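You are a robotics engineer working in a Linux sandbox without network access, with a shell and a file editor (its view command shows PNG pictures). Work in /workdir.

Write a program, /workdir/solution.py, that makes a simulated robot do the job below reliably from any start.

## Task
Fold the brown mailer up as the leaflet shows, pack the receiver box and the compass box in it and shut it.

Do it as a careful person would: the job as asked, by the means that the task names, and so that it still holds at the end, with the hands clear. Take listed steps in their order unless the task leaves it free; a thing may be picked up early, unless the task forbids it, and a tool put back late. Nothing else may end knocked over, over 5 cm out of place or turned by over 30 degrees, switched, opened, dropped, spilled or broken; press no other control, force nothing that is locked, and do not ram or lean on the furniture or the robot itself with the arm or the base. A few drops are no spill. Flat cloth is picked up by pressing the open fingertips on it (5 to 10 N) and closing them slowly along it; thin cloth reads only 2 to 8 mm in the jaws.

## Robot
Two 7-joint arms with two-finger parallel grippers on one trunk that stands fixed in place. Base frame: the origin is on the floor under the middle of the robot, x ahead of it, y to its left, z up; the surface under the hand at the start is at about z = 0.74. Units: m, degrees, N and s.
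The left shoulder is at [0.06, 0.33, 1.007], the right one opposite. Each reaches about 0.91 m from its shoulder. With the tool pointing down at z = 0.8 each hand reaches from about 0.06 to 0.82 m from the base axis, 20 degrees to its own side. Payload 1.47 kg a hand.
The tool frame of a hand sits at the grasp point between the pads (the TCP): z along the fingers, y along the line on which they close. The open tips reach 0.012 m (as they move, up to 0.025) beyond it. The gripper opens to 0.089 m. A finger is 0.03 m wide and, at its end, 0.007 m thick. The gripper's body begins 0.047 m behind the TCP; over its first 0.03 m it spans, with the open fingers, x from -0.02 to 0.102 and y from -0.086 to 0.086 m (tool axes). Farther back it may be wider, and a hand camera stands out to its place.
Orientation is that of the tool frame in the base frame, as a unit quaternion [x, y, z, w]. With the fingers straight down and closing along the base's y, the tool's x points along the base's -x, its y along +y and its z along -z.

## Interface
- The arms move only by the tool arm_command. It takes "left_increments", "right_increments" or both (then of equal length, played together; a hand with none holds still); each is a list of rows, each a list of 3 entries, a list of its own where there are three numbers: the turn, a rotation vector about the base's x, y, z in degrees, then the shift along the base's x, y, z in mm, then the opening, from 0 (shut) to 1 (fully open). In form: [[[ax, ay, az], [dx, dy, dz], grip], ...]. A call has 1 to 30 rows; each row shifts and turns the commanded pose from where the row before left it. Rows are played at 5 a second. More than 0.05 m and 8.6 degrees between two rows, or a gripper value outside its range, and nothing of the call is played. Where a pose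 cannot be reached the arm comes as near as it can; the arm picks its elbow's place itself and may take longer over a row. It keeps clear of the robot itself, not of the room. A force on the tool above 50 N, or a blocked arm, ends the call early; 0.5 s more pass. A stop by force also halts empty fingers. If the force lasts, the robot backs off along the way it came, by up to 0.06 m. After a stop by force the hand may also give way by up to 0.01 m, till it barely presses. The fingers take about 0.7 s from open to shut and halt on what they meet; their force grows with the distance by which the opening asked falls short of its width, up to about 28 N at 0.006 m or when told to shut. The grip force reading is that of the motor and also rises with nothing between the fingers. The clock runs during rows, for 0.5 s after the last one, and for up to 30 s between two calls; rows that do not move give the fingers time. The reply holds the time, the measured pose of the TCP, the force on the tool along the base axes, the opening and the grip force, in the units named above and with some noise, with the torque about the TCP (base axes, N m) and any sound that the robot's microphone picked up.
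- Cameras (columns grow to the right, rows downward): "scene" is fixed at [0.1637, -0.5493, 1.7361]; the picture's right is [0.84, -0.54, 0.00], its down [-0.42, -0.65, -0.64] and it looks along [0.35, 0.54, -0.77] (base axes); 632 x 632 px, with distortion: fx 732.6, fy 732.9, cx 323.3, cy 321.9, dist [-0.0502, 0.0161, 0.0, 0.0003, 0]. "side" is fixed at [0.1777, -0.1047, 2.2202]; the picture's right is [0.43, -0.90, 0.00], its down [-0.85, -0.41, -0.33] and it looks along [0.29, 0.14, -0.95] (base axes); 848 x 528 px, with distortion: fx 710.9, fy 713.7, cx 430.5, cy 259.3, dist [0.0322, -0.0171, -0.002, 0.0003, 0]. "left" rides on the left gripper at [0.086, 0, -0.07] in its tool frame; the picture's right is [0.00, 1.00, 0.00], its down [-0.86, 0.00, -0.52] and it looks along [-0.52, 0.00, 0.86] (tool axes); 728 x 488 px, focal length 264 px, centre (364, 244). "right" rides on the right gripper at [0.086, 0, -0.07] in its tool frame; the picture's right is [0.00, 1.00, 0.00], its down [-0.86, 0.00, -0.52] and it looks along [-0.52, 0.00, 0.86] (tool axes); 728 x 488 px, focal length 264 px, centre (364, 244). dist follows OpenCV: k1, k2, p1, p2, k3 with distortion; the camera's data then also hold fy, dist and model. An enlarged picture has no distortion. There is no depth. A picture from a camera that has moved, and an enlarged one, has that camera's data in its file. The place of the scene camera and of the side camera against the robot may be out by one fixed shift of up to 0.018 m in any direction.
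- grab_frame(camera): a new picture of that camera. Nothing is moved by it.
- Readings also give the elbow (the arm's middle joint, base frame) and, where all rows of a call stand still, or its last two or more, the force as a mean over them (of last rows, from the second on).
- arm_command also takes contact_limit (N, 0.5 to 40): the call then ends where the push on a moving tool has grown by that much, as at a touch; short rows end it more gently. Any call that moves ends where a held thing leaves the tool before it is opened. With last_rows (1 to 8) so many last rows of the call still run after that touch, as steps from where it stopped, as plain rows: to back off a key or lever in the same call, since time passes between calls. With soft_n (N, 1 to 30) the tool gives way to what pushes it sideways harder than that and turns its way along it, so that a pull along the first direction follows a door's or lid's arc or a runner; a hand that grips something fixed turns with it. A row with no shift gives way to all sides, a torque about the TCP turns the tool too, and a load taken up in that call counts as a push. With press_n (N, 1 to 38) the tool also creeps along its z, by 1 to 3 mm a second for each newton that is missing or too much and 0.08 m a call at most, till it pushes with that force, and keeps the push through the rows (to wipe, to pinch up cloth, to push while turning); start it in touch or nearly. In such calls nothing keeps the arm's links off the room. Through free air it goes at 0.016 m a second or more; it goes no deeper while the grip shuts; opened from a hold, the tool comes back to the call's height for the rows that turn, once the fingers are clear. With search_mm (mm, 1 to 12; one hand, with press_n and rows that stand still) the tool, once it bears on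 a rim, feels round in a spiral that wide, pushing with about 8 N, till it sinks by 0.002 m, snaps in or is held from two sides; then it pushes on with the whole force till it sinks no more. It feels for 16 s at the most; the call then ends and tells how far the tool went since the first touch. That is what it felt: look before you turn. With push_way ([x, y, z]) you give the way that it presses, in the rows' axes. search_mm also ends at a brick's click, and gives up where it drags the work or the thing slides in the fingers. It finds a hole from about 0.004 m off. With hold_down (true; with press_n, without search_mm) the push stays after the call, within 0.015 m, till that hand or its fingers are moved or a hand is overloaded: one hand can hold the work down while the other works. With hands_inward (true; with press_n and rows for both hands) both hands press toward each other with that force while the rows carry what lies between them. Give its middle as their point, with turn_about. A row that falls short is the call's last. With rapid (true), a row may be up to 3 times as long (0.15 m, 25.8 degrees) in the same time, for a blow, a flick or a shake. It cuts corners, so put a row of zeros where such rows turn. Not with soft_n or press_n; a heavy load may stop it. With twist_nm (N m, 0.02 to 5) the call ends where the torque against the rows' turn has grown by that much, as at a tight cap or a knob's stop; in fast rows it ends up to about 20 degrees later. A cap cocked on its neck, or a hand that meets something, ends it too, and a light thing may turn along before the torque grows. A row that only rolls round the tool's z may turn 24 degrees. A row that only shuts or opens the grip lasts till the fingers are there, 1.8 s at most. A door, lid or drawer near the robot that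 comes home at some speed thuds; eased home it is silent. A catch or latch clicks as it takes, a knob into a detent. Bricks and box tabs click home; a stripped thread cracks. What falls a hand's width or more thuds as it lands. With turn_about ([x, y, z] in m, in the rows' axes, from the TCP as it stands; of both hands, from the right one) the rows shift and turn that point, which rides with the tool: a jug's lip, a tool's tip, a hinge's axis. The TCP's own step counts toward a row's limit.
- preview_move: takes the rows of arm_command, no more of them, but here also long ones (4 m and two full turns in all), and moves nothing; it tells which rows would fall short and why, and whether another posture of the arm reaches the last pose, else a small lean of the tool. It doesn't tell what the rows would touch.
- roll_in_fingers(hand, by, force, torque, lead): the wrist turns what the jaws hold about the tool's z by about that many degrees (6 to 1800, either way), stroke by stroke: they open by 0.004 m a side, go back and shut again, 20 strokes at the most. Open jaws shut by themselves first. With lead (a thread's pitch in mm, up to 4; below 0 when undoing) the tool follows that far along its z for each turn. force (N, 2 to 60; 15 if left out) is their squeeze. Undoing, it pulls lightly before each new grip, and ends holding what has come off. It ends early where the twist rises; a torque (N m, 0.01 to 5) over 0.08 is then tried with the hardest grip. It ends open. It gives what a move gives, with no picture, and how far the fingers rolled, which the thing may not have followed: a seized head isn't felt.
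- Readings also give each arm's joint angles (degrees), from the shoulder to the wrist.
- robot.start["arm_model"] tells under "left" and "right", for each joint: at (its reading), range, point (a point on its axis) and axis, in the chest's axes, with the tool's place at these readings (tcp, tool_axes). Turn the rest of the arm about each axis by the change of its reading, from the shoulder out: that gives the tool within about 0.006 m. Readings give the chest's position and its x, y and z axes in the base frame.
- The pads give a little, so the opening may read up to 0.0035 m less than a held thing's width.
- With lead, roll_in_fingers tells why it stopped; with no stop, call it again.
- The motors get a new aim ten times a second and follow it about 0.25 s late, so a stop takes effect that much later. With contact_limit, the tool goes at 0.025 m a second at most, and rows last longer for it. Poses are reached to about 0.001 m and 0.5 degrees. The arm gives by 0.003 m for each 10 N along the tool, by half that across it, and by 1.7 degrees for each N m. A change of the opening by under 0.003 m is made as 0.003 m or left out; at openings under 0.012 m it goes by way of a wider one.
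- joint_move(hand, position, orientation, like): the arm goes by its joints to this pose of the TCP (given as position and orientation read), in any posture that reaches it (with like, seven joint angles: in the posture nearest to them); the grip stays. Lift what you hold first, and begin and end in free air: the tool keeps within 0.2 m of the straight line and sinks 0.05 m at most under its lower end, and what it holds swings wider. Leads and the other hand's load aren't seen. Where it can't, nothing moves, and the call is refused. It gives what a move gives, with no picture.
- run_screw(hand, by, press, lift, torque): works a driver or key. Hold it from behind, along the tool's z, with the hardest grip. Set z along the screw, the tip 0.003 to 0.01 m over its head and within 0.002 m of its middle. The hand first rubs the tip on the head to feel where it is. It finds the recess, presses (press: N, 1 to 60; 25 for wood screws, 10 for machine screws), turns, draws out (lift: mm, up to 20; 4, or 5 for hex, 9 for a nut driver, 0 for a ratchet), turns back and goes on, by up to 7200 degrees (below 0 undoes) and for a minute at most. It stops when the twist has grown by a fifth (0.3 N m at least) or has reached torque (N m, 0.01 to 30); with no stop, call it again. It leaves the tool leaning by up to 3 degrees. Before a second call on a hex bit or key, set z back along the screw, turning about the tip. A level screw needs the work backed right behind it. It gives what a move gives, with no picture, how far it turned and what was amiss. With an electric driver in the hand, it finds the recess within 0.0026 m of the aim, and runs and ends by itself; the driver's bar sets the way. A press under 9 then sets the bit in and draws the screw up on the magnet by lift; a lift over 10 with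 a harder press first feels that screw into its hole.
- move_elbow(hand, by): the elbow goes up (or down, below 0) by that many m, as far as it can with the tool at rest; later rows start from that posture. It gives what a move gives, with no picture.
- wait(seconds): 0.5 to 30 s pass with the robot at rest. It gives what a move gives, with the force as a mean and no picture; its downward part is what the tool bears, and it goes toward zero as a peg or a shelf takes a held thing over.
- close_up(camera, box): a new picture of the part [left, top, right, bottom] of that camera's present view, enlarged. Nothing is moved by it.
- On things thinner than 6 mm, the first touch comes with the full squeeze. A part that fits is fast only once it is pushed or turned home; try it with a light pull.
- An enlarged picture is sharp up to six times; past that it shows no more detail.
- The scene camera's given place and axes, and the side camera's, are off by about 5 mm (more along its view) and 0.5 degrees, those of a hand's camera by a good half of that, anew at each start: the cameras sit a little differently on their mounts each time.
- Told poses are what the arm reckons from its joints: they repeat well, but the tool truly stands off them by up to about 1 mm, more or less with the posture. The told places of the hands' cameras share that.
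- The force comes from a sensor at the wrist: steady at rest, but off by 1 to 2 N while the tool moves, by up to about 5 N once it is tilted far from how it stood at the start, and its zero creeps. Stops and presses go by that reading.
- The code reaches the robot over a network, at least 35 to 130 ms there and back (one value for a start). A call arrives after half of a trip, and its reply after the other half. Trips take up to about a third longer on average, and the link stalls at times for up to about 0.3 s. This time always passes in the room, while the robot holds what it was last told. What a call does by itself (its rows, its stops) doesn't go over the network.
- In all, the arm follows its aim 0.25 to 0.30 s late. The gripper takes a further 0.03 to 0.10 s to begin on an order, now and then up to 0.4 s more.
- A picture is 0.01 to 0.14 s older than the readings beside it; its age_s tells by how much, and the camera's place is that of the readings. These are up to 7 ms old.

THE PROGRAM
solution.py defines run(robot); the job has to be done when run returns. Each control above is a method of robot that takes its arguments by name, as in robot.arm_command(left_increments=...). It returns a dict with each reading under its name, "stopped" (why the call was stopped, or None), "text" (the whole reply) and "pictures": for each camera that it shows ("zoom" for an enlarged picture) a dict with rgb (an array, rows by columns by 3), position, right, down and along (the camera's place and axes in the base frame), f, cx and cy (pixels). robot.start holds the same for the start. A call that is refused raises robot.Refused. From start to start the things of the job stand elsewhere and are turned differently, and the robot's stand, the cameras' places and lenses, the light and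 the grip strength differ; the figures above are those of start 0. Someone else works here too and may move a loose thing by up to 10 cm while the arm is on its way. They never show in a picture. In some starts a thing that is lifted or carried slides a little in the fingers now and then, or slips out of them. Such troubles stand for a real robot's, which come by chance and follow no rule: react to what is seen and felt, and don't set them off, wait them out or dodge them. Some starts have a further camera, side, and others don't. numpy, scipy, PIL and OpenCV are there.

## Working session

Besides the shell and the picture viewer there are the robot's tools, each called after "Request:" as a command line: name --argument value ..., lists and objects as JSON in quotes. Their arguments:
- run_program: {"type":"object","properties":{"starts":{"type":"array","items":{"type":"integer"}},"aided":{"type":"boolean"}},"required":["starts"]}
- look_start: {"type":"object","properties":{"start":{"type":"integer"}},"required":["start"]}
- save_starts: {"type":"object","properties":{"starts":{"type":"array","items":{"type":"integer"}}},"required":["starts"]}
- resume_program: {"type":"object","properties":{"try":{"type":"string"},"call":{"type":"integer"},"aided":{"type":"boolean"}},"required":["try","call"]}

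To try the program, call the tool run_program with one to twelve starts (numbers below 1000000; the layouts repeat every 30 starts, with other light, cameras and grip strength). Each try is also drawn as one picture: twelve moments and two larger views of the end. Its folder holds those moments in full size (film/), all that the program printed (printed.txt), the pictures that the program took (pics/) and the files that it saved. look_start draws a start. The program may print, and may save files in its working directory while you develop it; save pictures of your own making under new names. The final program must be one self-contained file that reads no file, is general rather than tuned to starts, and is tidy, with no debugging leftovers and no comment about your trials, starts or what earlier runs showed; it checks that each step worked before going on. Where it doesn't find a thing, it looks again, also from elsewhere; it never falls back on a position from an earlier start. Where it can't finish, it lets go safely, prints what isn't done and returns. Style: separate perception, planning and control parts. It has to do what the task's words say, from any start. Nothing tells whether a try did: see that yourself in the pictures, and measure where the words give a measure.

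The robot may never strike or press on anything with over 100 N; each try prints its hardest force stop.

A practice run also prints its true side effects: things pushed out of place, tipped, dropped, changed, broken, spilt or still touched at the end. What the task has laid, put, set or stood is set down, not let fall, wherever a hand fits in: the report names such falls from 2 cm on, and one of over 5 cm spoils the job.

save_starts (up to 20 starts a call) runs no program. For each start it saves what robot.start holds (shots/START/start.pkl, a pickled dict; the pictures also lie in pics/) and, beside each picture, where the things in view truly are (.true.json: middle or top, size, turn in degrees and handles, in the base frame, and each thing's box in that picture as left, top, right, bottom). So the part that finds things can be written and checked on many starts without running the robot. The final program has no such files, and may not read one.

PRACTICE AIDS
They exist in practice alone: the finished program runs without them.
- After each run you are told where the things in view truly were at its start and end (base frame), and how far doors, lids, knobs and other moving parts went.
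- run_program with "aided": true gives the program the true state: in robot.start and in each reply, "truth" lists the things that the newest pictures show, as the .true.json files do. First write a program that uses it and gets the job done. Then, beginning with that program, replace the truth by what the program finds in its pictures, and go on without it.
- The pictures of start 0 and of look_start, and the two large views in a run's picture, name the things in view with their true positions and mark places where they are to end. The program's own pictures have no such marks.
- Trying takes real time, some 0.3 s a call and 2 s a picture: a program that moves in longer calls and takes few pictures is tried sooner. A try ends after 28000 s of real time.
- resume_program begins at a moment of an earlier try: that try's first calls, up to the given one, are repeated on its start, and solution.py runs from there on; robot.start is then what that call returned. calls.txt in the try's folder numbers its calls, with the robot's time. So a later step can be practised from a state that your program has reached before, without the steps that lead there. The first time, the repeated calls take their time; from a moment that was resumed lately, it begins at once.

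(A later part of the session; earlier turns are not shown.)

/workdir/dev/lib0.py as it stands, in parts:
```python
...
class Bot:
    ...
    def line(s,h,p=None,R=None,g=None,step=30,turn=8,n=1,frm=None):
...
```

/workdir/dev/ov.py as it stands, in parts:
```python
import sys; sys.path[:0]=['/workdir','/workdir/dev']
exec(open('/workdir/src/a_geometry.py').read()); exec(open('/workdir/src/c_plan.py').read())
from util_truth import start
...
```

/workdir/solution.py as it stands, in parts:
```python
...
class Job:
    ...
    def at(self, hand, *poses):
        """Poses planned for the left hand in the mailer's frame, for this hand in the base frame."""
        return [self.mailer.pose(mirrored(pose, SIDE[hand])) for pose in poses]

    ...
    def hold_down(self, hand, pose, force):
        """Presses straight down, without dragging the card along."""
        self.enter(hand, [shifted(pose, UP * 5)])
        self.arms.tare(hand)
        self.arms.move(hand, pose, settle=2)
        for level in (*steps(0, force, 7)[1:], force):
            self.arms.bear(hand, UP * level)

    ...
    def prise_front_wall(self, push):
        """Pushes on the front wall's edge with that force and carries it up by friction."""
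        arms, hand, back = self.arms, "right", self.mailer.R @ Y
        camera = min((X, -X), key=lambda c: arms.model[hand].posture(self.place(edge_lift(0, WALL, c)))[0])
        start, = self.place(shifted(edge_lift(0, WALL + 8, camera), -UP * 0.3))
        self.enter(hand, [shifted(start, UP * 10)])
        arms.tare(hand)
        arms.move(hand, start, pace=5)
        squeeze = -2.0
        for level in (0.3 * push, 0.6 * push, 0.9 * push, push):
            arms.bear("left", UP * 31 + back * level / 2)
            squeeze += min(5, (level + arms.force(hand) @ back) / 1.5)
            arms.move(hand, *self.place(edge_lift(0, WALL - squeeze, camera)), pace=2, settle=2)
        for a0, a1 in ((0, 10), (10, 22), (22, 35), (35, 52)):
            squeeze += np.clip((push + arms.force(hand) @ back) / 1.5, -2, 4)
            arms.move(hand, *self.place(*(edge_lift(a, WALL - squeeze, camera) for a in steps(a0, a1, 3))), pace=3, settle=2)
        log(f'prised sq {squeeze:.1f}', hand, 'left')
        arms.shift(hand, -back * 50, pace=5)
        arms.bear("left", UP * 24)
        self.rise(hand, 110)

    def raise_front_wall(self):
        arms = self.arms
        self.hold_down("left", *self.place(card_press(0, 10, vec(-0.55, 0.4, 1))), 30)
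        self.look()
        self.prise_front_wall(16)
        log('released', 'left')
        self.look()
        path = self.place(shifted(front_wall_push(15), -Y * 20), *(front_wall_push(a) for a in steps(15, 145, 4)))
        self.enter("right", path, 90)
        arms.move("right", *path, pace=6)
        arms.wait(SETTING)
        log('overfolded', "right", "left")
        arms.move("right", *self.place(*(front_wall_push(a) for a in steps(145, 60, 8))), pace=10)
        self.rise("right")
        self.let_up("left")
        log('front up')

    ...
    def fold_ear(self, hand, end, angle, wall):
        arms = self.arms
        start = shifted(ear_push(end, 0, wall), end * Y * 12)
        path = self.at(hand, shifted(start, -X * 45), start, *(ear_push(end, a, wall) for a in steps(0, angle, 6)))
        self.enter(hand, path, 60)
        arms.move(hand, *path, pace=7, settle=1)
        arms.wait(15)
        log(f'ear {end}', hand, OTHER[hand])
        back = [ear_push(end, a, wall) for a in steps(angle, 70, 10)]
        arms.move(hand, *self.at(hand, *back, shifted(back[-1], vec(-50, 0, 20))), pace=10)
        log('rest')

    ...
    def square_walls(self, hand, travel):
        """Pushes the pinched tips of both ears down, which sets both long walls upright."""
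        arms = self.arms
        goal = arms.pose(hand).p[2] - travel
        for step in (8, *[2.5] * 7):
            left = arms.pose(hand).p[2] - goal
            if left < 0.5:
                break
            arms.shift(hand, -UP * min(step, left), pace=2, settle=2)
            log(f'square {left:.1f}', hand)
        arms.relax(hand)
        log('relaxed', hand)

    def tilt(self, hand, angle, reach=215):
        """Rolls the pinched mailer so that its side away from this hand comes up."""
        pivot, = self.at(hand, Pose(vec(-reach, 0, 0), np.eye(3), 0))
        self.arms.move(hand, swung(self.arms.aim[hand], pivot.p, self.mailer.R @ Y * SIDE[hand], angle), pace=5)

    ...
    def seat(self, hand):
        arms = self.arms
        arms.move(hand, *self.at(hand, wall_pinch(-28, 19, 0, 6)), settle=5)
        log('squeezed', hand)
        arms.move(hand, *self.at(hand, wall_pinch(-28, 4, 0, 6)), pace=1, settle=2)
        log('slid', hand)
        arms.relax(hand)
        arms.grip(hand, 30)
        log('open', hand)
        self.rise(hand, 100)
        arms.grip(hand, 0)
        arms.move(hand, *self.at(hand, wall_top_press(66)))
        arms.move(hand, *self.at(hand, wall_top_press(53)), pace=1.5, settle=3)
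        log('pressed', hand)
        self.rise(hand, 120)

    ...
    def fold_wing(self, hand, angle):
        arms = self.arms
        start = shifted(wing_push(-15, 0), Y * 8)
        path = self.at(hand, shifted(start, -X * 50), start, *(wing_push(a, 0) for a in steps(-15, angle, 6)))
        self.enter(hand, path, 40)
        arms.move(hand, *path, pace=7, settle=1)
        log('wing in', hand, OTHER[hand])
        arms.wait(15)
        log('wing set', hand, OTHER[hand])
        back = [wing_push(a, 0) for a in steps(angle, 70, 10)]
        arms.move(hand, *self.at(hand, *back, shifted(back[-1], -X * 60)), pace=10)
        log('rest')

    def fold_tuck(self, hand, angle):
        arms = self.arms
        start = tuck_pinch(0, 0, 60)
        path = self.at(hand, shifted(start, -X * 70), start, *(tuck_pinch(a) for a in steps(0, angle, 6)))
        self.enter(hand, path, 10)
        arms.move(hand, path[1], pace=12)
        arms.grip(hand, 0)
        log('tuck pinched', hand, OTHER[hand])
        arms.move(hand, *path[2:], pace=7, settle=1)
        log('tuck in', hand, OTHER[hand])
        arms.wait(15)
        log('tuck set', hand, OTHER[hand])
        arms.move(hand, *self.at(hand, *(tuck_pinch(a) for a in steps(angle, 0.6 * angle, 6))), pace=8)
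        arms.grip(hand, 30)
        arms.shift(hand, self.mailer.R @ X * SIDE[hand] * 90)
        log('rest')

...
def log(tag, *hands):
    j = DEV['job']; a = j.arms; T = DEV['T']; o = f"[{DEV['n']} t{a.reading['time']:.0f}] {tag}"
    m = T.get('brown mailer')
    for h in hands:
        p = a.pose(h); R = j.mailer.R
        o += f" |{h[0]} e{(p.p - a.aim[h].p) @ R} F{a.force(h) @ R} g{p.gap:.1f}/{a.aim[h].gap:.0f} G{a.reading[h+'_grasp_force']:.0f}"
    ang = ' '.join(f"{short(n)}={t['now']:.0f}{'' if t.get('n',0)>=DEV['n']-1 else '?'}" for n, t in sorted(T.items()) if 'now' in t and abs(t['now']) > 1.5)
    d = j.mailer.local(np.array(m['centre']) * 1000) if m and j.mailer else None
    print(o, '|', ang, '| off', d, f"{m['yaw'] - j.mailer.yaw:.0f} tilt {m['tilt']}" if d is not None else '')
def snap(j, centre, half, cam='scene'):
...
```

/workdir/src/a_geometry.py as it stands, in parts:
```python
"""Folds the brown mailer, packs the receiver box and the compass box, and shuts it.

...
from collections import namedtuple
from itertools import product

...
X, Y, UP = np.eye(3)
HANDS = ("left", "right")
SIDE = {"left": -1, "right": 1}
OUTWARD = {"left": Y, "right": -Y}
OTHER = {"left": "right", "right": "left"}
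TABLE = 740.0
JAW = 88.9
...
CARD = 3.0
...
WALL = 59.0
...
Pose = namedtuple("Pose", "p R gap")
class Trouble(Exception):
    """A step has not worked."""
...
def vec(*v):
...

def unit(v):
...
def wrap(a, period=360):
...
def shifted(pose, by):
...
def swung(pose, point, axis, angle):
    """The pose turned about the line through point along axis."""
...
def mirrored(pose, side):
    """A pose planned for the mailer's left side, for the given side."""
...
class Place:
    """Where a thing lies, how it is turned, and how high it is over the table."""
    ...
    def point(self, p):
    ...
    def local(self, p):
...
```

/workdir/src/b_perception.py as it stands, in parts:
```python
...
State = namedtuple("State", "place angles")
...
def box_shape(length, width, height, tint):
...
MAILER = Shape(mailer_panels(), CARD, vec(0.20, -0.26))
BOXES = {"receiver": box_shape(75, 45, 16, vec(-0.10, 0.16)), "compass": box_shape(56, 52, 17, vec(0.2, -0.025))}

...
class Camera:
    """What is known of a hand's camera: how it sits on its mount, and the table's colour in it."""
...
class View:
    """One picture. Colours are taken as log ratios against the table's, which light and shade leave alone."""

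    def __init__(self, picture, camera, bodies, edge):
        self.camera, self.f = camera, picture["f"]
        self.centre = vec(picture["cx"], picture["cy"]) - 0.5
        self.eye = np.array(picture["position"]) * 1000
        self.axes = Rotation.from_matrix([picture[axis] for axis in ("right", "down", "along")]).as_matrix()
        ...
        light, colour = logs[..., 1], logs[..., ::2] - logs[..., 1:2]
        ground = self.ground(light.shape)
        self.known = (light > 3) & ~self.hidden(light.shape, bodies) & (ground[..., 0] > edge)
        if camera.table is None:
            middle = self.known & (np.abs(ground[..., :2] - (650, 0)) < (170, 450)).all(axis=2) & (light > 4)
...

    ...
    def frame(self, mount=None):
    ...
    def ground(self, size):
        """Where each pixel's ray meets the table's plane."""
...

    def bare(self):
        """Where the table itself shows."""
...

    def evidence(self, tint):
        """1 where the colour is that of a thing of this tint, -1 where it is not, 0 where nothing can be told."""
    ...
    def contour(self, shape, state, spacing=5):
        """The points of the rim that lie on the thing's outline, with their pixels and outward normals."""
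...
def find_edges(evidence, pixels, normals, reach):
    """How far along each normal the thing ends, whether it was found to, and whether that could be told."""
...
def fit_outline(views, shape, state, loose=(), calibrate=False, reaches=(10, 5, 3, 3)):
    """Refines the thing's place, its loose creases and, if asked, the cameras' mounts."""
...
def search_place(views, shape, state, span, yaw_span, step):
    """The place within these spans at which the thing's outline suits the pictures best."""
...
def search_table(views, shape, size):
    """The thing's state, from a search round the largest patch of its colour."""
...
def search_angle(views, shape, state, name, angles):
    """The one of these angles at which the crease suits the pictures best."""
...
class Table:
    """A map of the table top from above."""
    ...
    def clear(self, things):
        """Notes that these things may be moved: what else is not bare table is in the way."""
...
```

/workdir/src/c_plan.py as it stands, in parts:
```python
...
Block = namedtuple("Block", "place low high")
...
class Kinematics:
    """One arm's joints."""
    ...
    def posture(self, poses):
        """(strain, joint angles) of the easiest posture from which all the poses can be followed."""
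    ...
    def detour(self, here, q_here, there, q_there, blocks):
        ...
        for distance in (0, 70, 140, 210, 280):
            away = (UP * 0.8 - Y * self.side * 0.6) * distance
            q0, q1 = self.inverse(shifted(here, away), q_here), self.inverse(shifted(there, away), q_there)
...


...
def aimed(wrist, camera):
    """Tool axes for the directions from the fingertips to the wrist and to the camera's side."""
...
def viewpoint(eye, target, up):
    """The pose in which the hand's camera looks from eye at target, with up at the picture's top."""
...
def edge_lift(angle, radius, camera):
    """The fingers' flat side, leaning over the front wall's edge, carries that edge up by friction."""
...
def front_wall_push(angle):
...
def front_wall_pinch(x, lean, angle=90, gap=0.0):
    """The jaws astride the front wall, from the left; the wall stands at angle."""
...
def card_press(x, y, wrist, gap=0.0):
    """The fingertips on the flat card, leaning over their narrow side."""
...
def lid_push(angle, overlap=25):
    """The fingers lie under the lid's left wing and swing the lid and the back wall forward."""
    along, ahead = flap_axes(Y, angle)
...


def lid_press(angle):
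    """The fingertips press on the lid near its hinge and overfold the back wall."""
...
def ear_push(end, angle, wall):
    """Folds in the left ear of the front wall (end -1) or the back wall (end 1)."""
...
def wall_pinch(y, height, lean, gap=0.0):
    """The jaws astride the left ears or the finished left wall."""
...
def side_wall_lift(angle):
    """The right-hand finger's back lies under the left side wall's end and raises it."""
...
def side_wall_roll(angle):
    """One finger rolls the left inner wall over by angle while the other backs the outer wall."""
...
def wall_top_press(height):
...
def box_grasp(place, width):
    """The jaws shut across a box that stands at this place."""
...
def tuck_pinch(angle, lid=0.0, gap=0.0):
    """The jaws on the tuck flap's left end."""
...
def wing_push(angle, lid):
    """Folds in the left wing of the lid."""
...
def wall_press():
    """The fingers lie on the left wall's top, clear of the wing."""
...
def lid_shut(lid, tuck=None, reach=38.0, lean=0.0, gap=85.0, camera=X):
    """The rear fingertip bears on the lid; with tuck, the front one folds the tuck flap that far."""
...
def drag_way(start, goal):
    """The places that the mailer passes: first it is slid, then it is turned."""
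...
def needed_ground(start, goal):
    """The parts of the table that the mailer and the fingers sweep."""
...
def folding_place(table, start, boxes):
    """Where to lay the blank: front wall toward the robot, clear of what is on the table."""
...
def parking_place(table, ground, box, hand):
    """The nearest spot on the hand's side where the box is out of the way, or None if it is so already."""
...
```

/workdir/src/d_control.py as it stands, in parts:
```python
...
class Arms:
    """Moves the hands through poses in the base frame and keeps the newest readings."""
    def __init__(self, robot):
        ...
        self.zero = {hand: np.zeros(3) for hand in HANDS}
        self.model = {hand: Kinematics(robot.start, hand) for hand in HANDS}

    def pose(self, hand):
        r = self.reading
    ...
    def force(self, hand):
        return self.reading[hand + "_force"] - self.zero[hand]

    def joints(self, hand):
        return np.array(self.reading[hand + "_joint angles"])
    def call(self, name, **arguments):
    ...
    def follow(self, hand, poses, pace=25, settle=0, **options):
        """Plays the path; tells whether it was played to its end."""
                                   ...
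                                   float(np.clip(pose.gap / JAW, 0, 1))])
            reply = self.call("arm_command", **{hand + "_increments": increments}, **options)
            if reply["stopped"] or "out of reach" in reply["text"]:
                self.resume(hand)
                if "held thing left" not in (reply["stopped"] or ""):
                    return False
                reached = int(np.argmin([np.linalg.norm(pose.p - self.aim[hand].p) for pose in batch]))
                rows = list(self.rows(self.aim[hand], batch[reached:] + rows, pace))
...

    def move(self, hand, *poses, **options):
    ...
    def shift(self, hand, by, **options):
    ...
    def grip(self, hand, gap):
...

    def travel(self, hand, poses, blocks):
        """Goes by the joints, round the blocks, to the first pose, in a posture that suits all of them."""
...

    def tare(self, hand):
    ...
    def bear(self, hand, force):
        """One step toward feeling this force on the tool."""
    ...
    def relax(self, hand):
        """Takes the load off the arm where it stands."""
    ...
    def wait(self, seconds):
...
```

```bash
cd /workdir && python3 - <<'EOF'
s=open('src/d_control.py').read()
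s=s.replace('''        self.model = {hand: Kinematics(robot.start, hand) for hand in HANDS}
''','''        self.model = {hand: Kinematics(robot.start, hand) for hand in HANDS}
        self.clicks = 0
''')
s=s.replace('''        return self.reading

    def resume(''','''        self.clicks += sum(line.count("click") for line in self.reading["text"].splitlines() if line.startswith("heard"))

    def body(self, hand):
        return self.model[hand].body(self.joints(hand))

    def picture(self, hand):
        self.wait(0.5)
        return self.robot.grab_frame(camera=hand)["pictures"][hand]

    def resume(''')
s=s.replace('''            reply = self.call("arm_command", **{hand + "_increments": increments}, **options)
            if reply["stopped"] or "out of reach" in reply["text"]:
                self.resume(hand)
                if "held thing left" not in (reply["stopped"] or ""):
                    return False
''','''            self.call("arm_command", **{hand + "_increments": increments}, **options)
            if self.reading["stopped"] or "out of reach" in self.reading["text"]:
                self.resume(hand)
                if "held thing left" not in (self.reading["stopped"] or "") or batch[-1].gap < self.pose(hand).gap + 1 < batch[-1].gap + 0:
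                    return False
''').replace(" or batch[-1].gap < self.pose(hand).gap + 1 < batch[-1].gap + 0","")
s=s.replace('''    def travel(self, hand, poses, blocks):''','''    def pinch(self, hand, least, most):
        """Shuts the jaws on something whose thickness lies between these."""
        self.grip(hand, 0)
        if not least <= self.pose(hand).gap <= most:
            raise Trouble(f"the {hand} jaws shut to {self.pose(hand).gap:.1f} mm")

    def travel(self, hand, poses, blocks):''')
s+='''

class Eyes:
    """Takes the hands' cameras to where they see, and keeps what is known of the things."""

    def __init__(self, arms):
        self.arms, self.cameras = arms, {hand: Camera() for hand in HANDS}
        self.table, self.mailer, self.boxes, self.loose = None, None, {}, set()

    def blocks(self):
        """What a travelling arm has to keep clear of."""
        blocks = [Block(Place(0, 0, 0), vec(300, -2000, -50), vec(2000, 2000, 0))]
        if self.mailer:
            height = 225 if self.mailer.angles.get("back") else 65
            blocks.append(Block(self.mailer.place, vec(-140, -70, 0), vec(140, 75, height)))
        return blocks

    def expect(self, angles, loose=True):
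        """Notes creases that have been folded; the loose ones are measured anew at each look."""
        self.mailer = self.mailer._replace(angles={**self.mailer.angles, **angles})
        self.loose = self.loose | set(angles) if loose else self.loose - set(angles)

    def stand_by(self, hand):
        pose = Pose(vec(420, 0, TABLE + 260) + OUTWARD[hand] * 400, aimed(UP, X), 0.0)
        if np.linalg.norm(self.arms.aim[hand].p - pose.p) > 20:
            self.arms.travel(hand, [pose], self.blocks())

    def view(self, hand, eye=None, target=None, up=X):
        """A picture from eye, or from where the hand is."""
        if eye is not None:
            self.arms.travel(hand, [viewpoint(eye, target, up)], self.blocks())
        return View(self.arms.picture(hand), self.cameras[hand], self.arms.body(OTHER[hand]))

    def overviews(self):
        """More and more pictures of the whole table."""
        views = []
        for ahead, aside in ((540, 240), (460, 170), (580, 340)):
            for hand in HANDS:
                spot = vec(ahead, 0, TABLE) + OUTWARD[hand] * aside
                views.append(self.view(hand, spot + UP * 450, spot - OUTWARD[hand] * 70))
            self.table = self.table or Table(views)
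            yield [view.confined(self.table.edge) for view in views]

    def survey(self):
        """Finds the table's edge, the blank and the boxes, and sets the cameras right by the blank."""
        for views in self.overviews():
            blank = fit_outline(views, MAILER, search_table(views, MAILER, 240))
            boxes = {name: fit_outline(views, shape, search_table(views, shape, 50), reaches=(5, 3, 3)) for name, shape in BOXES.items()}
            log('survey', blank, *boxes.values())
            if all(fit.share > 0.4 and fit.found > 20 for fit in (blank, *boxes.values())):
                break
        else:
            raise Trouble("the blank and both boxes were not found")
        self.mailer, self.boxes = blank.state, {name: fit.state.place for name, fit in boxes.items()}
        self.table.clear([(MAILER, self.mailer), *((BOXES[name], fit.state) for name, fit in boxes.items())])
        middle = self.mailer.place.point((0, 50, 0))
        for hand in HANDS:
            out = OUTWARD[hand]
            self.stand_by(OTHER[hand])
            views.append(self.view(hand, middle + out * 90 + UP * 330, middle + out * 70, unit(X * 0.2 - out)))
            views.append(self.view(hand, middle - X * 30 + out * 40 + UP * 300, middle - X * 60, unit(X + out * 0.6)))
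        fit = fit_outline([view.confined(self.table.edge) for view in views], MAILER, self.mailer, calibrate=True)
        self.mailer = fit.state
        log('calibrated', fit)

    def find_mailer(self, hand, unsure=None):
        """Measures the mailer's place and its loose creases. Unsure creases may stand at any of the given angles."""
        for eye, target in ((vec(-60, 130, 300), vec(-30, 40, 0)), (vec(-110, 200, 260), vec(-50, 60, 0)), (vec(-20, 200, 380), vec(0, 80, 0))):
            mirror, origin = vec(1, OUTWARD[hand][1], 1), self.mailer.place.origin
            views = [self.view(hand, origin + eye * mirror, origin + target * mirror).confined(self.table.edge)]
            for moved in (False, True):
                state = search_place(views, MAILER, self.mailer, (120, 120), 40, 12) if moved else self.mailer
                for name in MAILER.panels:
                    if name in (unsure or {}) or name in self.loose & {"front", "back"}:
                        angles = (unsure or {}).get(name, state.angles.get(name, 0) + steps(-16, 16, 4))
                        state = state._replace(angles={**state.angles, name: search_angle(views, MAILER, state, name, angles)})
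                fit = fit_outline(views, MAILER, state, sorted(self.loose | set(unsure or ())))
                log('look', fit, hand, views)
                if fit.share > 0.7 and fit.found > 50:
                    self.mailer = fit.state
                    self.loose |= set(unsure or ())
                    return
        raise Trouble("the mailer was not found")

    def fit_box(self, views, name, place, span):
        """The box's place within span of this one, or None."""
        shape = BOXES[name]
        state = search_place(views, shape, State(place, {}), (span, span), 90, 6)
        fit = fit_outline(views, shape, state, reaches=(8, 4, 3))
        log(name, fit)
        return fit.state.place if fit.share > 0.5 and fit.found > 12 else None

    def find_box(self, hand, name):
        """Looks at the box from close by; if it has gone, over the whole table first."""
        overviews = self.overviews()
        for _ in range(3):
            spot = self.boxes[name].origin
            view = self.view(hand, spot + vec(-30, 0, 290), spot - X * 60)
            place = self.fit_box([view.confined(self.table.edge)], name, self.boxes[name], 120)
            if place:
                self.boxes[name] = place
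                return place
            self.boxes[name] = search_table(next(overviews), BOXES[name], 50).place
        raise Trouble(f"the {name} box was not found")
'''
open('src/d_control.py','w').write(s)

s=open('src/b_perception.py').read()
s=s.replace("def __init__(self, picture, camera, bodies, edge):","def __init__(self, picture, camera, bodies):")
s=s.replace(" & (ground[..., 0] > edge)\n","\n")
s=s.replace('''    def bare(self):''','''    def confined(self, edge):
        """This view without what lies before the table's edge, where the floor may look like card."""
        self.known &= self.ground(self.known.shape)[..., 0] > edge + 5
        return self

    def bare(self):''')
open('src/b_perception.py','w').write(s)
s=open('src/c_plan.py').read()
s=s.replace("away = (UP * 0.8 - Y * self.side * 0.6) * distance","away = (UP * 0.8 - Y * self.side * 0.6) * distance")
open('src/c_plan.py','w').write(s)
EOF
cat > src/e_job.py <<'EOF'


# ======================================================================================
# The job
# ======================================================================================

SETTING = 15
BOX_HAND = {"receiver": "left", "compass": "right"}


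class Job:
    """The steps of the job. Each checks its result, and can be begun anew with free hands."""

    def __init__(self, robot):
        self.arms = Arms(robot)
        self.eyes = Eyes(self.arms)
        self.holding = dict.fromkeys(HANDS)
        self.goal = None

    @property
    def mailer(self):
        return self.eyes.mailer.place

    def angle(self, crease):
        return self.eyes.mailer.angles.get(crease, 0)

    def check(self, hand, least, most, *creases):
        """Looks whether the creases stand between these angles."""
        self.eyes.find_mailer(hand, dict.fromkeys(creases, steps(0, 130, 6)))
        for crease in creases:
            if not least <= self.angle(crease) <= most:
                raise Trouble(f"the {crease} stands at {self.angle(crease):.0f} degrees")

    # ---- Getting to the work and away from it

    def place(self, *poses):
        return [self.mailer.pose(pose) for pose in poses]

    def at(self, hand, *poses):
        """Poses planned for the left hand in the mailer's frame, for this hand in the base frame."""
        return self.place(*(mirrored(pose, SIDE[hand]) for pose in poses))

    def easiest(self, hand, choices):
        return min(choices, key=lambda poses: self.arms.model[hand].posture(poses)[0])

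    def enter(self, hand, poses, height=100):
        """Feels its way down to the first of the poses, in a posture that suits them all."""
        self.arms.travel(hand, [shifted(poses[0], UP * height), *poses[::3], poses[-1]], self.eyes.blocks())
        self.arms.move(hand, poses[0], pace=10, contact_limit=8)

    def rise(self, hand, height=150):
        self.arms.shift(hand, UP * max(1, TABLE + height - self.arms.aim[hand].p[2]))

    def hold_down(self, hand, pose, force):
        """Presses straight down, without dragging the card along."""
        self.enter(hand, [shifted(pose, UP * 6)])
        self.arms.tare(hand)
        self.holding[hand] = "press"
        self.arms.move(hand, pose, settle=2)
        for level in (*steps(0, force, 7)[1:], force):
            self.arms.bear(hand, UP * level)
        log('pressing', hand)

    def pinch(self, hand, what, poses, gap, least, most):
        self.enter(hand, [pose._replace(gap=gap) for pose in poses], 90)
        self.holding[hand] = what
        self.arms.pinch(hand, least, most)
        log('pinched ' + what, hand)

    def let_go(self, hand):
        if self.holding[hand] == "press":
            for share in (0.5, 0):
                self.arms.bear(hand, UP * share * self.arms.force(hand)[2])
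        elif self.holding[hand]:
            self.arms.grip(hand, max(30, self.arms.pose(hand).gap + 6))
        if self.holding[hand]:
            self.holding[hand] = None
            self.rise(hand)

    def hold(self, hand, what):
        """Has this hand alone hold the front wall or its own side wall."""
        if self.holding[hand] == what:
            return
        for each in HANDS:
            self.let_go(each)
        self.eyes.stand_by(OTHER[hand])
        self.eyes.find_mailer(hand)
        if what == "front":
            self.pinch(hand, what, self.at(hand, front_wall_pinch(-45, 25, 83)), 50, 1.5, 5)
            self.eyes.expect({"front": 83})
        else:
            self.pinch(hand, what, self.at(hand, wall_pinch(-25, 30, 20)), 36, 7, 13)

    def tilt(self, hand, angle, reach):
        """Rolls the pinched mailer so that its side away from this hand comes up."""
        pivot = self.mailer.point(X * SIDE[hand] * reach)
        self.arms.move(hand, swung(self.arms.aim[hand], pivot, self.mailer.R @ Y * SIDE[hand], angle), pace=5)

    # ---- The boxes

    def pick(self, hand, name, onward):
        """Takes the box by its long sides; onward are the places that it will be carried through."""
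        box, width = self.eyes.find_box(hand, name), BOX_WIDTH[name]
        grasps = [[box_grasp(place, width) for place in (box.moved(0, 0, flip), *onward(box.moved(0, 0, flip)))] for flip in (0, 180)]
        path = self.easiest(hand, grasps)
        self.pinch(hand, name, path, JAW, width - 4, width + 2)
        return path[1:]

    def carry(self, hand, name, *poses):
        self.arms.move(hand, *poses)
        if self.arms.pose(hand).gap < BOX_WIDTH[name] - 5:
            raise Trouble(f"the {name} box slipped out")

    def set_down(self, hand, pose):
        self.arms.follow(hand, [shifted(pose, -UP * 3)], pace=4, contact_limit=4)
        log('set down', hand)
        self.let_go(hand)

    def park(self, name):
        """Moves the box aside if it lies where the blank has to go."""
        hand = BOX_HAND[name]
        spot = parking_place(self.eyes.table, needed_ground(self.mailer, self.goal), self.eyes.boxes[name], hand)
        if spot:
            self.eyes.stand_by(OTHER[hand])
            way = self.pick(hand, name, lambda box: [box.moved(0, 0, 0, 10), Place(spot.x, spot.y, box.yaw, 10)])
            self.carry(hand, name, *way)
            self.set_down(hand, shifted(way[-1], -UP * 10))
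            self.eyes.boxes[name] = spot
            self.eyes.find_box(hand, name)

    def pack(self, name):
        hand = BOX_HAND[name]
        for each in HANDS:
            self.let_go(each)
        self.eyes.stand_by(OTHER[hand])
        self.eyes.find_mailer(hand)
        beside, over, slot = (self.mailer.moved(SIDE[hand] * x, y, -90, z) for x, y, z in ((230, -15, 80), (31.5, -10, 80), (31.5, 0, CARD)))
        way = self.pick(hand, name, lambda box: [box.moved(0, 0, 0, 15), beside, over, slot.moved(0, 0, 0, 25)])
        self.carry(hand, name, *way)
        self.set_down(hand, box_grasp(slot, BOX_WIDTH[name]))
        self.arms.move(hand, way[1]._replace(gap=self.arms.aim[hand].gap))
        self.eyes.boxes[name] = slot

    # ---- The long walls

    def prise_front_wall(self, push=16):
        """Pushes on the front wall's edge with that force and carries it up by friction."""
        arms, hand, back = self.arms, "right", self.mailer.R @ Y
        camera = min((X, -X), key=lambda c: arms.model[hand].posture(self.place(edge_lift(0, WALL, c)))[0])
        start, = self.place(shifted(edge_lift(0, WALL + 8, camera), -UP * 0.3))
        self.enter(hand, [shifted(start, UP * 10)])
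        arms.tare(hand)
        arms.move(hand, start, pace=5)
        squeeze = -2.0
        for level in (0.3 * push, 0.6 * push, 0.9 * push, push):
            arms.bear("left", UP * 31 + back * level / 2)
            squeeze += min(5, (level + arms.force(hand) @ back) / 1.5)
            arms.move(hand, *self.place(edge_lift(0, WALL - squeeze, camera)), pace=2, settle=2)
        log(f'squeezed {squeeze:.1f}', hand, 'left')
        for a0, a1 in ((0, 10), (10, 22), (22, 35), (35, 52)):
            squeeze += np.clip((push + arms.force(hand) @ back) / 1.5, -2, 4)
            arms.move(hand, *self.place(*(edge_lift(a, WALL - squeeze, camera) for a in steps(a0, a1, 3))), pace=3, settle=2)
        log(f'prised {squeeze:.1f}', hand, 'left')
        lifted = arms.force(hand) @ back < -push / 3
        arms.shift(hand, -back * 50, pace=5)
        arms.bear("left", UP * 24)
        self.rise(hand, 110)
        if not lifted:
            raise Trouble("the front wall's edge slipped off the fingers")
        self.eyes.expect({"front": 28})

    def raise_front_wall(self):
        arms, eyes = self.arms, self.eyes
        eyes.stand_by("right")
        eyes.find_mailer("left")
        self.hold_down("left", *self.place(card_press(0, 10, vec(-0.55, 0.4, 1))), 30)
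        eyes.find_mailer("right")
        if self.angle("front") < 15:
            self.prise_front_wall()
            eyes.find_mailer("right")
        path = self.place(shifted(front_wall_push(15), -Y * 20), *(front_wall_push(a) for a in steps(15, 145, 4)))
        self.enter("right", path, 90)
        arms.move("right", *path, pace=6)
        arms.wait(SETTING)
        log('overfolded', "right", "left")
        arms.move("right", *self.place(*(front_wall_push(a) for a in steps(145, 60, 8))), pace=10)
        self.rise("right")
        self.let_go("left")
        eyes.stand_by("left")
        self.check("right", 70, 100, "front")

    def drag(self, goal):
        """Draws the mailer by its front wall."""
        hand = "right"
        self.eyes.stand_by("left")
        grasp = front_wall_pinch(30, 0, 83)
        flipped = swung(grasp, grasp.p, grasp.R[:, 2], 180)
        path = self.easiest(hand, [[place.pose(pose) for place in drag_way(self.mailer, goal)] for pose in (grasp, flipped)])
        self.pinch(hand, "handle", path, 50, 1.5, 5)
        self.arms.move(hand, *path, pace=15)
        self.eyes.mailer = self.eyes.mailer._replace(place=goal)
        self.let_go(hand)

    def raise_back_wall(self):
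        arms, eyes, holder, pusher = self.arms, self.eyes, "right", "left"
        self.hold(holder, "front")
        path = self.at(pusher, lid_push(10, -25), *(lid_push(a) for a in steps(10, 100, 5)), lid_press(105), lid_press(148))
        self.enter(pusher, path, 90)
        self.tilt(holder, 8, 215)
        arms.move(pusher, path[1], pace=8)
        self.tilt(holder, -8, 215)
        self.let_go(holder)
        self.hold_down(holder, *self.at(holder, card_press(-15, 0, vec(-0.7, -0.2, 1))), 20)
        arms.move(pusher, *self.at(pusher, *(lid_push(a) for a in steps(10, 100, 5))), pace=12)
        arms.wait(8)
        log('lid 100', pusher, holder)
        arms.move(pusher, *self.at(pusher, *(lid_push(a) for a in steps(100, 50, 5))), pace=15)
        eyes.expect({"back": 58})
        self.let_go(holder)
        self.hold_down(holder, *self.at(holder, card_press(-172, 0, vec(-0.45, 0, 1), 76)), 22)
        arms.move(pusher, *self.at(pusher, *(lid_push(a) for a in steps(50, 95, 5)), lid_press(105)), pace=10)
        arms.move(pusher, *self.at(pusher, *(lid_press(a) for a in steps(105, 148, 5))), pace=8)
        arms.wait(SETTING)
        log('set', pusher, holder)
        arms.move(pusher, *self.at(pusher, *(lid_press(a) for a in steps(148, 80, 8)), shifted(lid_press(80), vec(-110, 15, 20))), pace=12)
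        self.let_go(holder)
        eyes.expect({"back": 84, "lid": 0, "left wing": 10, "right wing": 0})
        eyes.stand_by(pusher)
        self.check(holder, 70, 100, "back")

    # ---- The ears and the side walls

    def fold_ear(self, hand, end):
        arms, wall = self.arms, {1: "back", -1: "front"}[end]
        self.hold(OTHER[hand], "front")
        start = shifted(ear_push(end, 0, self.angle(wall)), end * Y * 12)
        path = self.at(hand, shifted(start, -X * 45), start, *(ear_push(end, a, self.angle(wall)) for a in steps(0, 152, 6)))
        self.enter(hand, path, 60)
        arms.move(hand, *path, pace=7, settle=1)
        arms.wait(SETTING)
        log(f'ear {end}', hand, OTHER[hand])
        back = [ear_push(end, a, self.angle(wall)) for a in steps(152, 70, 10)]
        arms.move(hand, *self.at(hand, *back, shifted(back[-1], vec(-50, 0, 20))), pace=10)
        self.eyes.expect({f"{hand} {wall} ear": 90}, loose=False)
        self.eyes.find_mailer(hand)

    def hold_ears(self, hand):
        self.hold(OTHER[hand], "front")
        self.arms.move(OTHER[hand], *self.at(OTHER[hand], front_wall_pinch(-45, 25, 76)), pace=3)
        self.pinch(hand, "ears", self.at(hand, wall_pinch(1.5, 18, 4)), 40, 1.5, 7)
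        self.arms.tare(hand)
        self.let_go(OTHER[hand])

    def square_walls(self, hand, travel=10):
        """Pushes the pinched tips of both ears down, which sets both long walls upright."""
        arms = self.arms
        goal = arms.pose(hand).p[2] - travel
        for step in (8, *[2.5] * 7):
            left = arms.pose(hand).p[2] - goal
            if left < 0.5:
                break
            arms.shift(hand, -UP * min(step, left), pace=2, settle=2)
        log(f'square {left:.1f}', hand)
        arms.relax(hand)

    def fold_side_wall(self, hand):
        arms, holder = self.arms, OTHER[hand]
        first = not self.angle(holder + " wall")
        if first:
            self.hold_ears(holder)
        else:
            self.hold(holder, "side")
        tilt, reach = (7.5, 215) if first else (9, 95)
        lift = self.at(hand, shifted(side_wall_lift(20), -X * 40), *(side_wall_lift(a) for a in steps(20, 88, 4)))
        roll = self.at(hand, *(side_wall_roll(a) for a in steps(0, 160, 5)))
        self.enter(hand, lift + roll, 60)
        self.tilt(holder, tilt, reach)
        arms.move(hand, lift[1], pace=8)
        self.tilt(holder, -tilt, reach)
        arms.move(hand, *lift[1:], pace=8)
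        log('lifted', hand, holder)
        arms.move(hand, *roll[:24], pace=5)
        log('roll 115', hand, holder)
        if first:
            self.square_walls(holder)
        arms.clicks = 0
        arms.move(hand, *roll[24:], pace=5)
        log('roll 160', hand, holder)
        self.seat_side_wall(hand)
        self.eyes.expect({f"{hand} {part}": 90 for part in ("wall", "top", "inner")} | {"front": 90, "back": 90}, loose=False)

    def seat_side_wall(self, hand):
        """Squeezes the inner wall against the ears, then presses its tabs into their slots."""
        arms = self.arms
        arms.move(hand, *self.at(hand, wall_pinch(-28, 19, 0, 6)), settle=5)
        log('squeezed', hand)
        arms.move(hand, *self.at(hand, wall_pinch(-28, 4, 0, 6)), pace=1, settle=2)
        log('slid', hand)
        arms.relax(hand)
        arms.grip(hand, 30)
        self.rise(hand, 100)
        arms.grip(hand, 0)
        arms.move(hand, *self.at(hand, wall_top_press(66)))
        arms.move(hand, *self.at(hand, wall_top_press(53)), pace=1.5, settle=3)
        log('pressed', hand)
        self.rise(hand)
        if arms.clicks < 2:
            raise Trouble(f"the {hand} wall's tabs did not click in")

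    # ---- The lid

    def fold_tuck(self):
        arms, hand = self.arms, "left"
        self.hold(OTHER[hand], "side")
        lid = self.angle("lid")
        start = tuck_pinch(0, lid, 60)
        path = self.at(hand, shifted(start, -X * 70), start, *(tuck_pinch(a, lid) for a in steps(0, 110, 6)))
        self.enter(hand, path, 10)
        arms.move(hand, path[1], pace=12)
        arms.pinch(hand, 1.5, 5)
        arms.move(hand, *path[2:], pace=7)
        arms.wait(SETTING)
        log('tuck set', hand, OTHER[hand])
        arms.move(hand, *self.at(hand, *(tuck_pinch(a, lid) for a in steps(110, 65, 6))), pace=8)
        arms.grip(hand, 30)
        arms.shift(hand, OUTWARD[hand] * 90)
        self.eyes.expect({"tuck": 64})
        self.check(hand, 50, 100, "tuck")

    def fold_wing(self, hand):
        arms = self.arms
        self.hold(OTHER[hand], "side")
        lid = self.angle("lid")
        start = shifted(wing_push(-20, lid), Y * 8)
        path = self.at(hand, shifted(start, -X * 50), start, *(wing_push(a, lid) for a in steps(-20, 152, 6)))
        self.enter(hand, path, 40)
        arms.move(hand, *path, pace=7, settle=1)
        arms.wait(SETTING)
        log('wing set', hand, OTHER[hand])
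        back = [wing_push(a, lid) for a in steps(152, 70, 10)]
        arms.move(hand, *self.at(hand, *back, shifted(back[-1], -X * 60)), pace=10)
        self.eyes.expect({hand + " wing": 86})
        self.eyes.find_mailer(hand)

    def shut(self):
        arms, hand, holder = self.arms, "right", "left"
        self.let_go(holder)
        self.hold_down(holder, *self.at(holder, wall_press()), 12)
        push = [shifted(lid_shut(0, reach=25), Y * 15), *(lid_shut(a, reach=np.interp(a, (0, 40), (25, 38))) for a in steps(0, 55, 5))]
        fold = [lid_shut(55, a) for a in steps(50, 113, 6)]
        lead = [lid_shut(a, 113) for a in steps(55, 68, 3)]
        press = [lid_shut(a, lean=-5) for a in steps(70, 93, 3)]
        self.enter(hand, self.at(hand, *push, *fold, *lead, *press), 70)
        for path in (push, fold + lead, press):
            arms.move(hand, *self.at(hand, *path), pace=5, settle=1)
            log('shutting', hand, holder)
        arms.wait(SETTING)
        self.rise(hand)
        self.let_go(holder)
        self.eyes.expect({"tuck": 90, "left wing": 90, "right wing": 90}, loose=False)
        self.eyes.expect({"lid": 90})
        self.eyes.stand_by(holder)
        self.check(hand, 85, 97, "lid")

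    # ---- The whole

    def plan(self):
        self.eyes.survey()
        self.goal = folding_place(self.eyes.table, self.mailer, self.eyes.boxes.values())

    def steps(self):
        yield "find the things", self.plan
        for name in BOXES:
            yield f"move the {name} box out of the way", partial(self.park, name)
        yield "raise the front wall", self.raise_front_wall
        yield "turn the blank", lambda: self.drag(self.goal)
        yield "raise the back wall", self.raise_back_wall
        yield "move the mailer in from the edge", lambda: self.drag(Place(max(510, self.eyes.table.edge + 95), self.goal.y, -90))
        for hand, end in product(HANDS, (1, -1)):
            yield f"fold in a {hand} ear", partial(self.fold_ear, hand, end)
        for hand in HANDS:
            yield f"roll the {hand} side wall", partial(self.fold_side_wall, hand)
        for name in BOXES:
            yield f"pack the {name} box", partial(self.pack, name)
        yield "fold the tuck flap", self.fold_tuck
        for hand in HANDS:
            yield f"fold the {hand} wing", partial(self.fold_wing, hand)
        yield "shut the lid", self.shut
EOF
sed -i 's/^from itertools import product$/from functools import partial\nfrom itertools import product/' src/a_geometry.py
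python3 - <<'EOF'
s=open('/workdir/src/b_perception.py').read()
s=s.replace('''BOXES = {"receiver": box_shape(75, 45, 16, vec(-0.10, 0.16)), "compass": box_shape(56, 52, 17, vec(0.2, -0.025))}''','''BOX_WIDTH = {"receiver": 45, "compass": 52}
BOXES = {"receiver": box_shape(75, BOX_WIDTH["receiver"], 16, vec(-0.10, 0.16)),
         "compass": box_shape(56, BOX_WIDTH["compass"], 17, vec(0.2, -0.025))}''')
open('/workdir/src/b_perception.py','w').write(s)
EOF
cat > src/z_dev.py <<'EOF'


from PIL import Image
import pickle, time, sys
np.set_printoptions(precision=1, suppress=True, linewidth=200, legacy='1.25')
DEV = dict(T={}, shots=[], n=0, out=[])
def say(*a): DEV['out'].append(' '.join(str(x) for x in a))
def tell(*a): say(*a); print(*a)
def _take(r):
    for t in r.get('truth') or []:
        o = DEV['T'].get(t['name'])
        if o and t['name'].endswith('box') and np.linalg.norm(np.subtract(o['centre'], t['centre'])) > .006 and not DEV['job'].holding[BOX_HAND[t['name'][:-4]]] == t['name'][:-4]: say(f"   MOVED [{DEV['n']}]", t['name'], o['centre'], t['centre'], t['yaw'])
    for t in r.get('truth') or []: DEV['T'][t['name'].replace('brown mailer ', '')] = dict(t, n=DEV['n'])
_call = Arms.call
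def _call2(self, name, **k):
    _call(self, name, **k); r = self.reading; DEV['n'] += 1; _take(r)
    for l in r['text'].split('\n'):
        if 'heard' in l: say(f"   SOUND [{DEV['n']}]", l)
    if r['stopped']: say(f"   STOPPED [{DEV['n']}]", r['stopped'][:110])
    if 'out of reach' in r['text']: say(f"   REACH [{DEV['n']}]", [l for l in r['text'].split('\n') if 'out of reach' in l][0][:200])
Arms.call = _call2
_picture = Arms.picture
def _picture2(self, hand):
    p = _picture(self, hand); DEV['n'] += 1; DEV['pic'] = p; return p
Arms.picture = _picture2
def short(n): return ''.join(w[0] for w in n.split()).upper() if ' ' in n else n
def truths(): return ' '.join(f"{short(n)}={t['now']:.0f}{'' if t.get('n',0)>=DEV['n']-2 else '?'}" for n, t in sorted(DEV['T'].items()) if 'now' in t and abs(t['now']) > 1.5)
def log(tag, *what):
    j = DEV['job']; a = j.arms; T = DEV['T']; o = f"[{DEV['n']} t{a.reading['time']:.0f}] {tag}"
    if what and isinstance(what[0], Fit):
        for f in what:
            if not isinstance(f, Fit): continue
            p = f.state.place; o += f" | {p.x:.1f} {p.y:.1f} {p.yaw:.1f} n{f.found} s{f.share:.2f}"
        f = what[0]; p = f.state.place; m = T.get('brown mailer' if tag in ('look', 'survey', 'calibrated') else tag + ' box')
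        if m: o += f" err {p.local(np.array(m['centre']) * 1000)[:2]} {wrap(m['yaw'] - p.yaw, 180):.1f}"
        if tag == 'look':
            o += f" {what[1]} " + ' '.join(f"{short(n)}={v:.0f}" for n, v in f.state.angles.items() if n in j.eyes.loose or v != j.eyes.mailer.angles.get(n)) + ' || ' + truths()
            v = what[2][0]; im = DEV['pic']['rgb'].copy(); _, _, px, nr = v.contour(MAILER, f.state)
            if len(px):
                w, fo, t = find_edges(v.evidence(MAILER.tint), px, nr, 3)
                for q, ff, tt, ww in zip(px, fo, t, w): cv2.circle(im, tuple(np.int32(q * 8)), 8, (0, 255, 0) if ff and abs(ww) < 1.5 else (255, 0, 0) if tt else (0, 0, 255), -1, shift=3)
            Image.fromarray(im).save(f"look{DEV['n']:03d}.jpg", quality=90)
        say(o); return
    R = j.mailer.R
    for h in what:
        p = a.pose(h)
        o += f" |{h[0]} e{(p.p - a.aim[h].p) @ R} F{a.force(h) @ R} g{p.gap:.1f}/{a.aim[h].gap:.0f}"
    m = T.get('brown mailer')
    say(o, '|', truths(), *(('| off', j.mailer.local(np.array(m['centre']) * 1000), f"{m['yaw'] - j.mailer.yaw:.0f} tilt {m['tilt']}") if m else ()))
def snapshot(j, i):
    e = j.eyes; pl = lambda p: p and (p.x, p.y, p.yaw, p.height)
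    d = dict(step=i, n=DEV['n'], cams={h: (c.mount, c.table) for h, c in e.cameras.items()}, table=e.table and e.table.__dict__, mailer=e.mailer and (pl(e.mailer.place), e.mailer.angles), loose=e.loose,
             boxes={n: pl(p) for n, p in e.boxes.items()}, goal=pl(j.goal), holding=dict(j.holding), aim={h: tuple(j.arms.aim[h]) for h in HANDS}, zero=j.arms.zero, T=DEV['T'],
             extra={k: v for k, v in j.__dict__.items() if k not in ('arms', 'eyes', 'goal', 'holding')})
    pickle.dump(d, open(f'step{i:02d}.pkl', 'wb'))
def restore(j, d):
    e = j.eyes; DEV['n'] = d['n']; DEV['T'] = d['T']
    for h, (m, t) in d['cams'].items(): e.cameras[h].mount, e.cameras[h].table = m, t
    e.table = Table.__new__(Table); e.table.__dict__ = d['table']; e.mailer = State(Place(*d['mailer'][0]), d['mailer'][1]); e.loose = d['loose']
    e.boxes = {n: Place(*p) for n, p in d['boxes'].items()}; j.goal = Place(*d['goal']); j.holding = d['holding']; j.arms.aim = {h: Pose(*p) for h, p in d['aim'].items()}; j.arms.zero = d['zero']
    j.__dict__.update(d['extra'])
def run(robot):
    for t in robot.start.get('truth') or []: DEV['T'][t['name'].replace('brown mailer ', '')] = t
    j = DEV['job'] = Job(robot); t0 = time.time(); first = 0
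    if SAVED:
        import base64, zlib; d = pickle.loads(zlib.decompress(base64.b64decode(SAVED))); restore(j, d); first = d['step']
    try:
        script(j, first)
    except Trouble as e:
        tell(f"TROUBLE [{DEV['n']}]", e); log('end', 'left', 'right')
    finally:
        print(f"real {time.time() - t0:.0f} s, cpu {time.process_time():.0f}")
        open('log.txt', 'w').write('\n'.join(DEV['out']) + '\n')
def go(j, first=0, last=99):
    for i, (what, step) in enumerate(j.steps()):
        if first <= i <= last:
            snapshot(j, i); say(f"== {i} {what} [{DEV['n']}]"); step()
def script(j, first): go(j, first)
SAVED = None
EOF
cat > b.sh <<'EOF'
#!/bin/bash
# builds a development solution.py from src and the script on stdin; with a step file, resumes from it
cd /workdir; cat > src/script.py; cat src/a_geometry.py src/b_*.py src/c_plan.py src/d_control.py src/e_job.py src/z_dev.py src/script.py > solution.py 2>/dev/null
if [ -n "$1" ]; then python3 - "$1" >> solution.py <<'PY'
import sys,zlib,base64,pickle
b=open(sys.argv[1],'rb').read(); print('SAVED =',repr(base64.b64encode(zlib.compress(b)).decode())); print('call',pickle.loads(b)['n'],file=sys.stderr)
PY
fi
python3 -m py_compile solution.py
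EOF
./b.sh </dev/null
```

```text
(no output)
```

Request:
run_program --starts '[1]' --aided true

```text
start 1: the program ran to its end; ended at 120 s after 61 calls; force stops 0; side effects: dx mailer is still touched; picture: runs/052_start1/film.png
truly, at the start (base frame, m): brown mailer middle [0.615, 0.079, 0.741], turned 36.0 degrees; receiver box middle [0.707, 0.41, 0.748], turned 155.0 degrees; brown mailer inside top [0.613, 0.082, 0.743], turned 36.0 degrees; compass box middle [0.685, -0.269, 0.748], turned 154.0 degrees
truly, at the end (base frame, m): brown mailer middle [0.615, 0.079, 0.741], turned 36.0 degrees; receiver box middle [0.707, 0.41, 0.748], turned 155.0 degrees; brown mailer inside top [0.613, 0.082, 0.743], turned 36.0 degrees; compass box middle [0.685, -0.269, 0.748], turned 154.0 degrees; brown mailer back wall middle [0.565, 0.149, 0.741], turned to 0.0 degrees (shut 90.0, open 0.0); brown mailer front wall middle [0.664, 0.011, 0.751], turned to 18.5 degrees (shut 90.0, open 0.0); brown mailer left outer wall middle [0.515, 0.007, 0.742], turned to 0.0 degrees (shut 90.0, open 0.0); brown mailer right outer wall middle [0.715, 0.151, 0.742], turned to 0.0 degrees (shut 90.0, open 0.0); brown mailer left back ear middle [0.472, 0.08, 0.742], turned to 0.0 degrees (shut 90.0, open 0.0); brown mailer right back ear middle [0.659, 0.215, 0.742], turned to 0.0 degrees (shut 90.0, open 0.0); brown mailer left front ear middle [0.571, -0.056, 0.75], turned to 0.0 degrees (shut 90.0, open 0.0); brown mailer right front ear middle [0.757, 0.079, 0.75], turned to 0.0 degrees (shut 90.0, open 0.0); brown mailer left wall top middle [0.489, -0.012, 0.742], turned to -0.0 degrees (shut 90.0, open 0.0); brown mailer lid middle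 [0.515, 0.217, 0.742], turned to -0.0 degrees (shut 90.0, open 0.0); brown mailer right wall top middle [0.741, 0.17, 0.742], turned to -0.0 degrees (shut 90.0, open 0.0); brown mailer left inner wall middle [0.463, -0.031, 0.742], turned to -0.0 degrees (shut 90.0, open 0.0)
truly, parts that move: brown mailer lid turns from 90 (shut) to 0 (open) degrees: -0 at the start, -0 to -0 on the way, -0 at the end; brown mailer tuck flap turns from 90 (shut) to 0 (open) degrees: -0 at the start, -0 to -0 on the way, -0 at the end; brown mailer back wall turns from 90 (shut) to 0 (open) degrees: -0 at the start, -0 to -0 on the way, 0 at the end; brown mailer left lid wing turns from 90 (shut) to 0 (open) degrees: -0 at the start, -0 to -0 on the way, -0 at the end; brown mailer right lid wing turns from 90 (shut) to 0 (open) degrees: 0 at the start, 0 to 0 on the way, 0 at the end; brown mailer left back ear turns from 90 (shut) to 0 (open) degrees: 0 at the start, 0 to 0 on the way, 0 at the end; brown mailer right back ear turns from 90 (shut) to 0 (open) degrees: 0 at the start, 0 to 0 on the way, 0 at the end; brown mailer left outer wall turns from 90 (shut) to 0 (open) degrees: -0 at the start, -0 to -0 on the way, 0 at the end
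TROUBLE [61] the right arm cannot reach
real 146 s, cpu 19
```

```bash
cd /workdir; cat runs/052_start1/log.txt | cut -c1-230
```

```text
== 0 find the things [0]
[8 t14] survey | 615.5 77.7 36.3 n387 s0.69 | 705.7 409.4 -24.9 n85 s0.86 | 685.9 -272.3 -25.9 n42 s0.45 err [0.3 1.4] -0.3
[22 t43] calibrated | 614.8 79.8 36.0 n1328 s0.97 err [-0.3 -0.7] 0.0
== 1 move the receiver box out of the way [22]
== 2 move the compass box out of the way [22]
== 3 raise the front wall [22]
[26 t53] look | 615.2 80.2 36.0 n214 s1.00 err [-0.9 -0.8] 0.0 left  || 
[36 t73] pressing |l e[ 1.1 -5.2 18.4] F[-1.2  1.2 26.8] g0.0/0 |  | off [-0.9 -0.8  1. ] 0 tilt 0
[39 t78] look | 614.0 79.2 36.1 n230 s0.95 err [ 0.6 -0.8] -0.1 right  || 
[51 t101] squeezed 12.6 |r e[ -0.7 -12.9   1.3] F[  2.3 -14.    0.4] g0.0/0 |l e[ 2.8 -1.3 19.1] F[ 0.   6.3 30.5] g0.0/0 |  | off [ 0.6 -0.8  1. ] -0 tilt 0
[55 t109] prised 15.5 |r e[ -1.3 -13.9   7.3] F[ -3.2 -14.2   8.3] g0.0/0 |l e[ 2.7 -1.  19.1] F[-0.3  6.8 30.6] g0.0/0 | FW=44 | off [ 0.6 -0.8  1. ] -0 tilt 0
[61 t120] look | 613.8 79.3 35.9 n226 s0.96 err [ 0.8 -1. ] 0.1 right front=18 || FW=18
TROUBLE [61] the right arm cannot reach
[61 t120] end |l e[ 2.7 -4.3 16.2] F[ 2.2  0.1 22.8] g0.0/0 |r e[-0.1  0.1  0. ] F[-0.5 -0.5 -1.6] g0.0/0 | FW=18 | off [ 0.8 -1.   1. ] 0 tilt 0
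```

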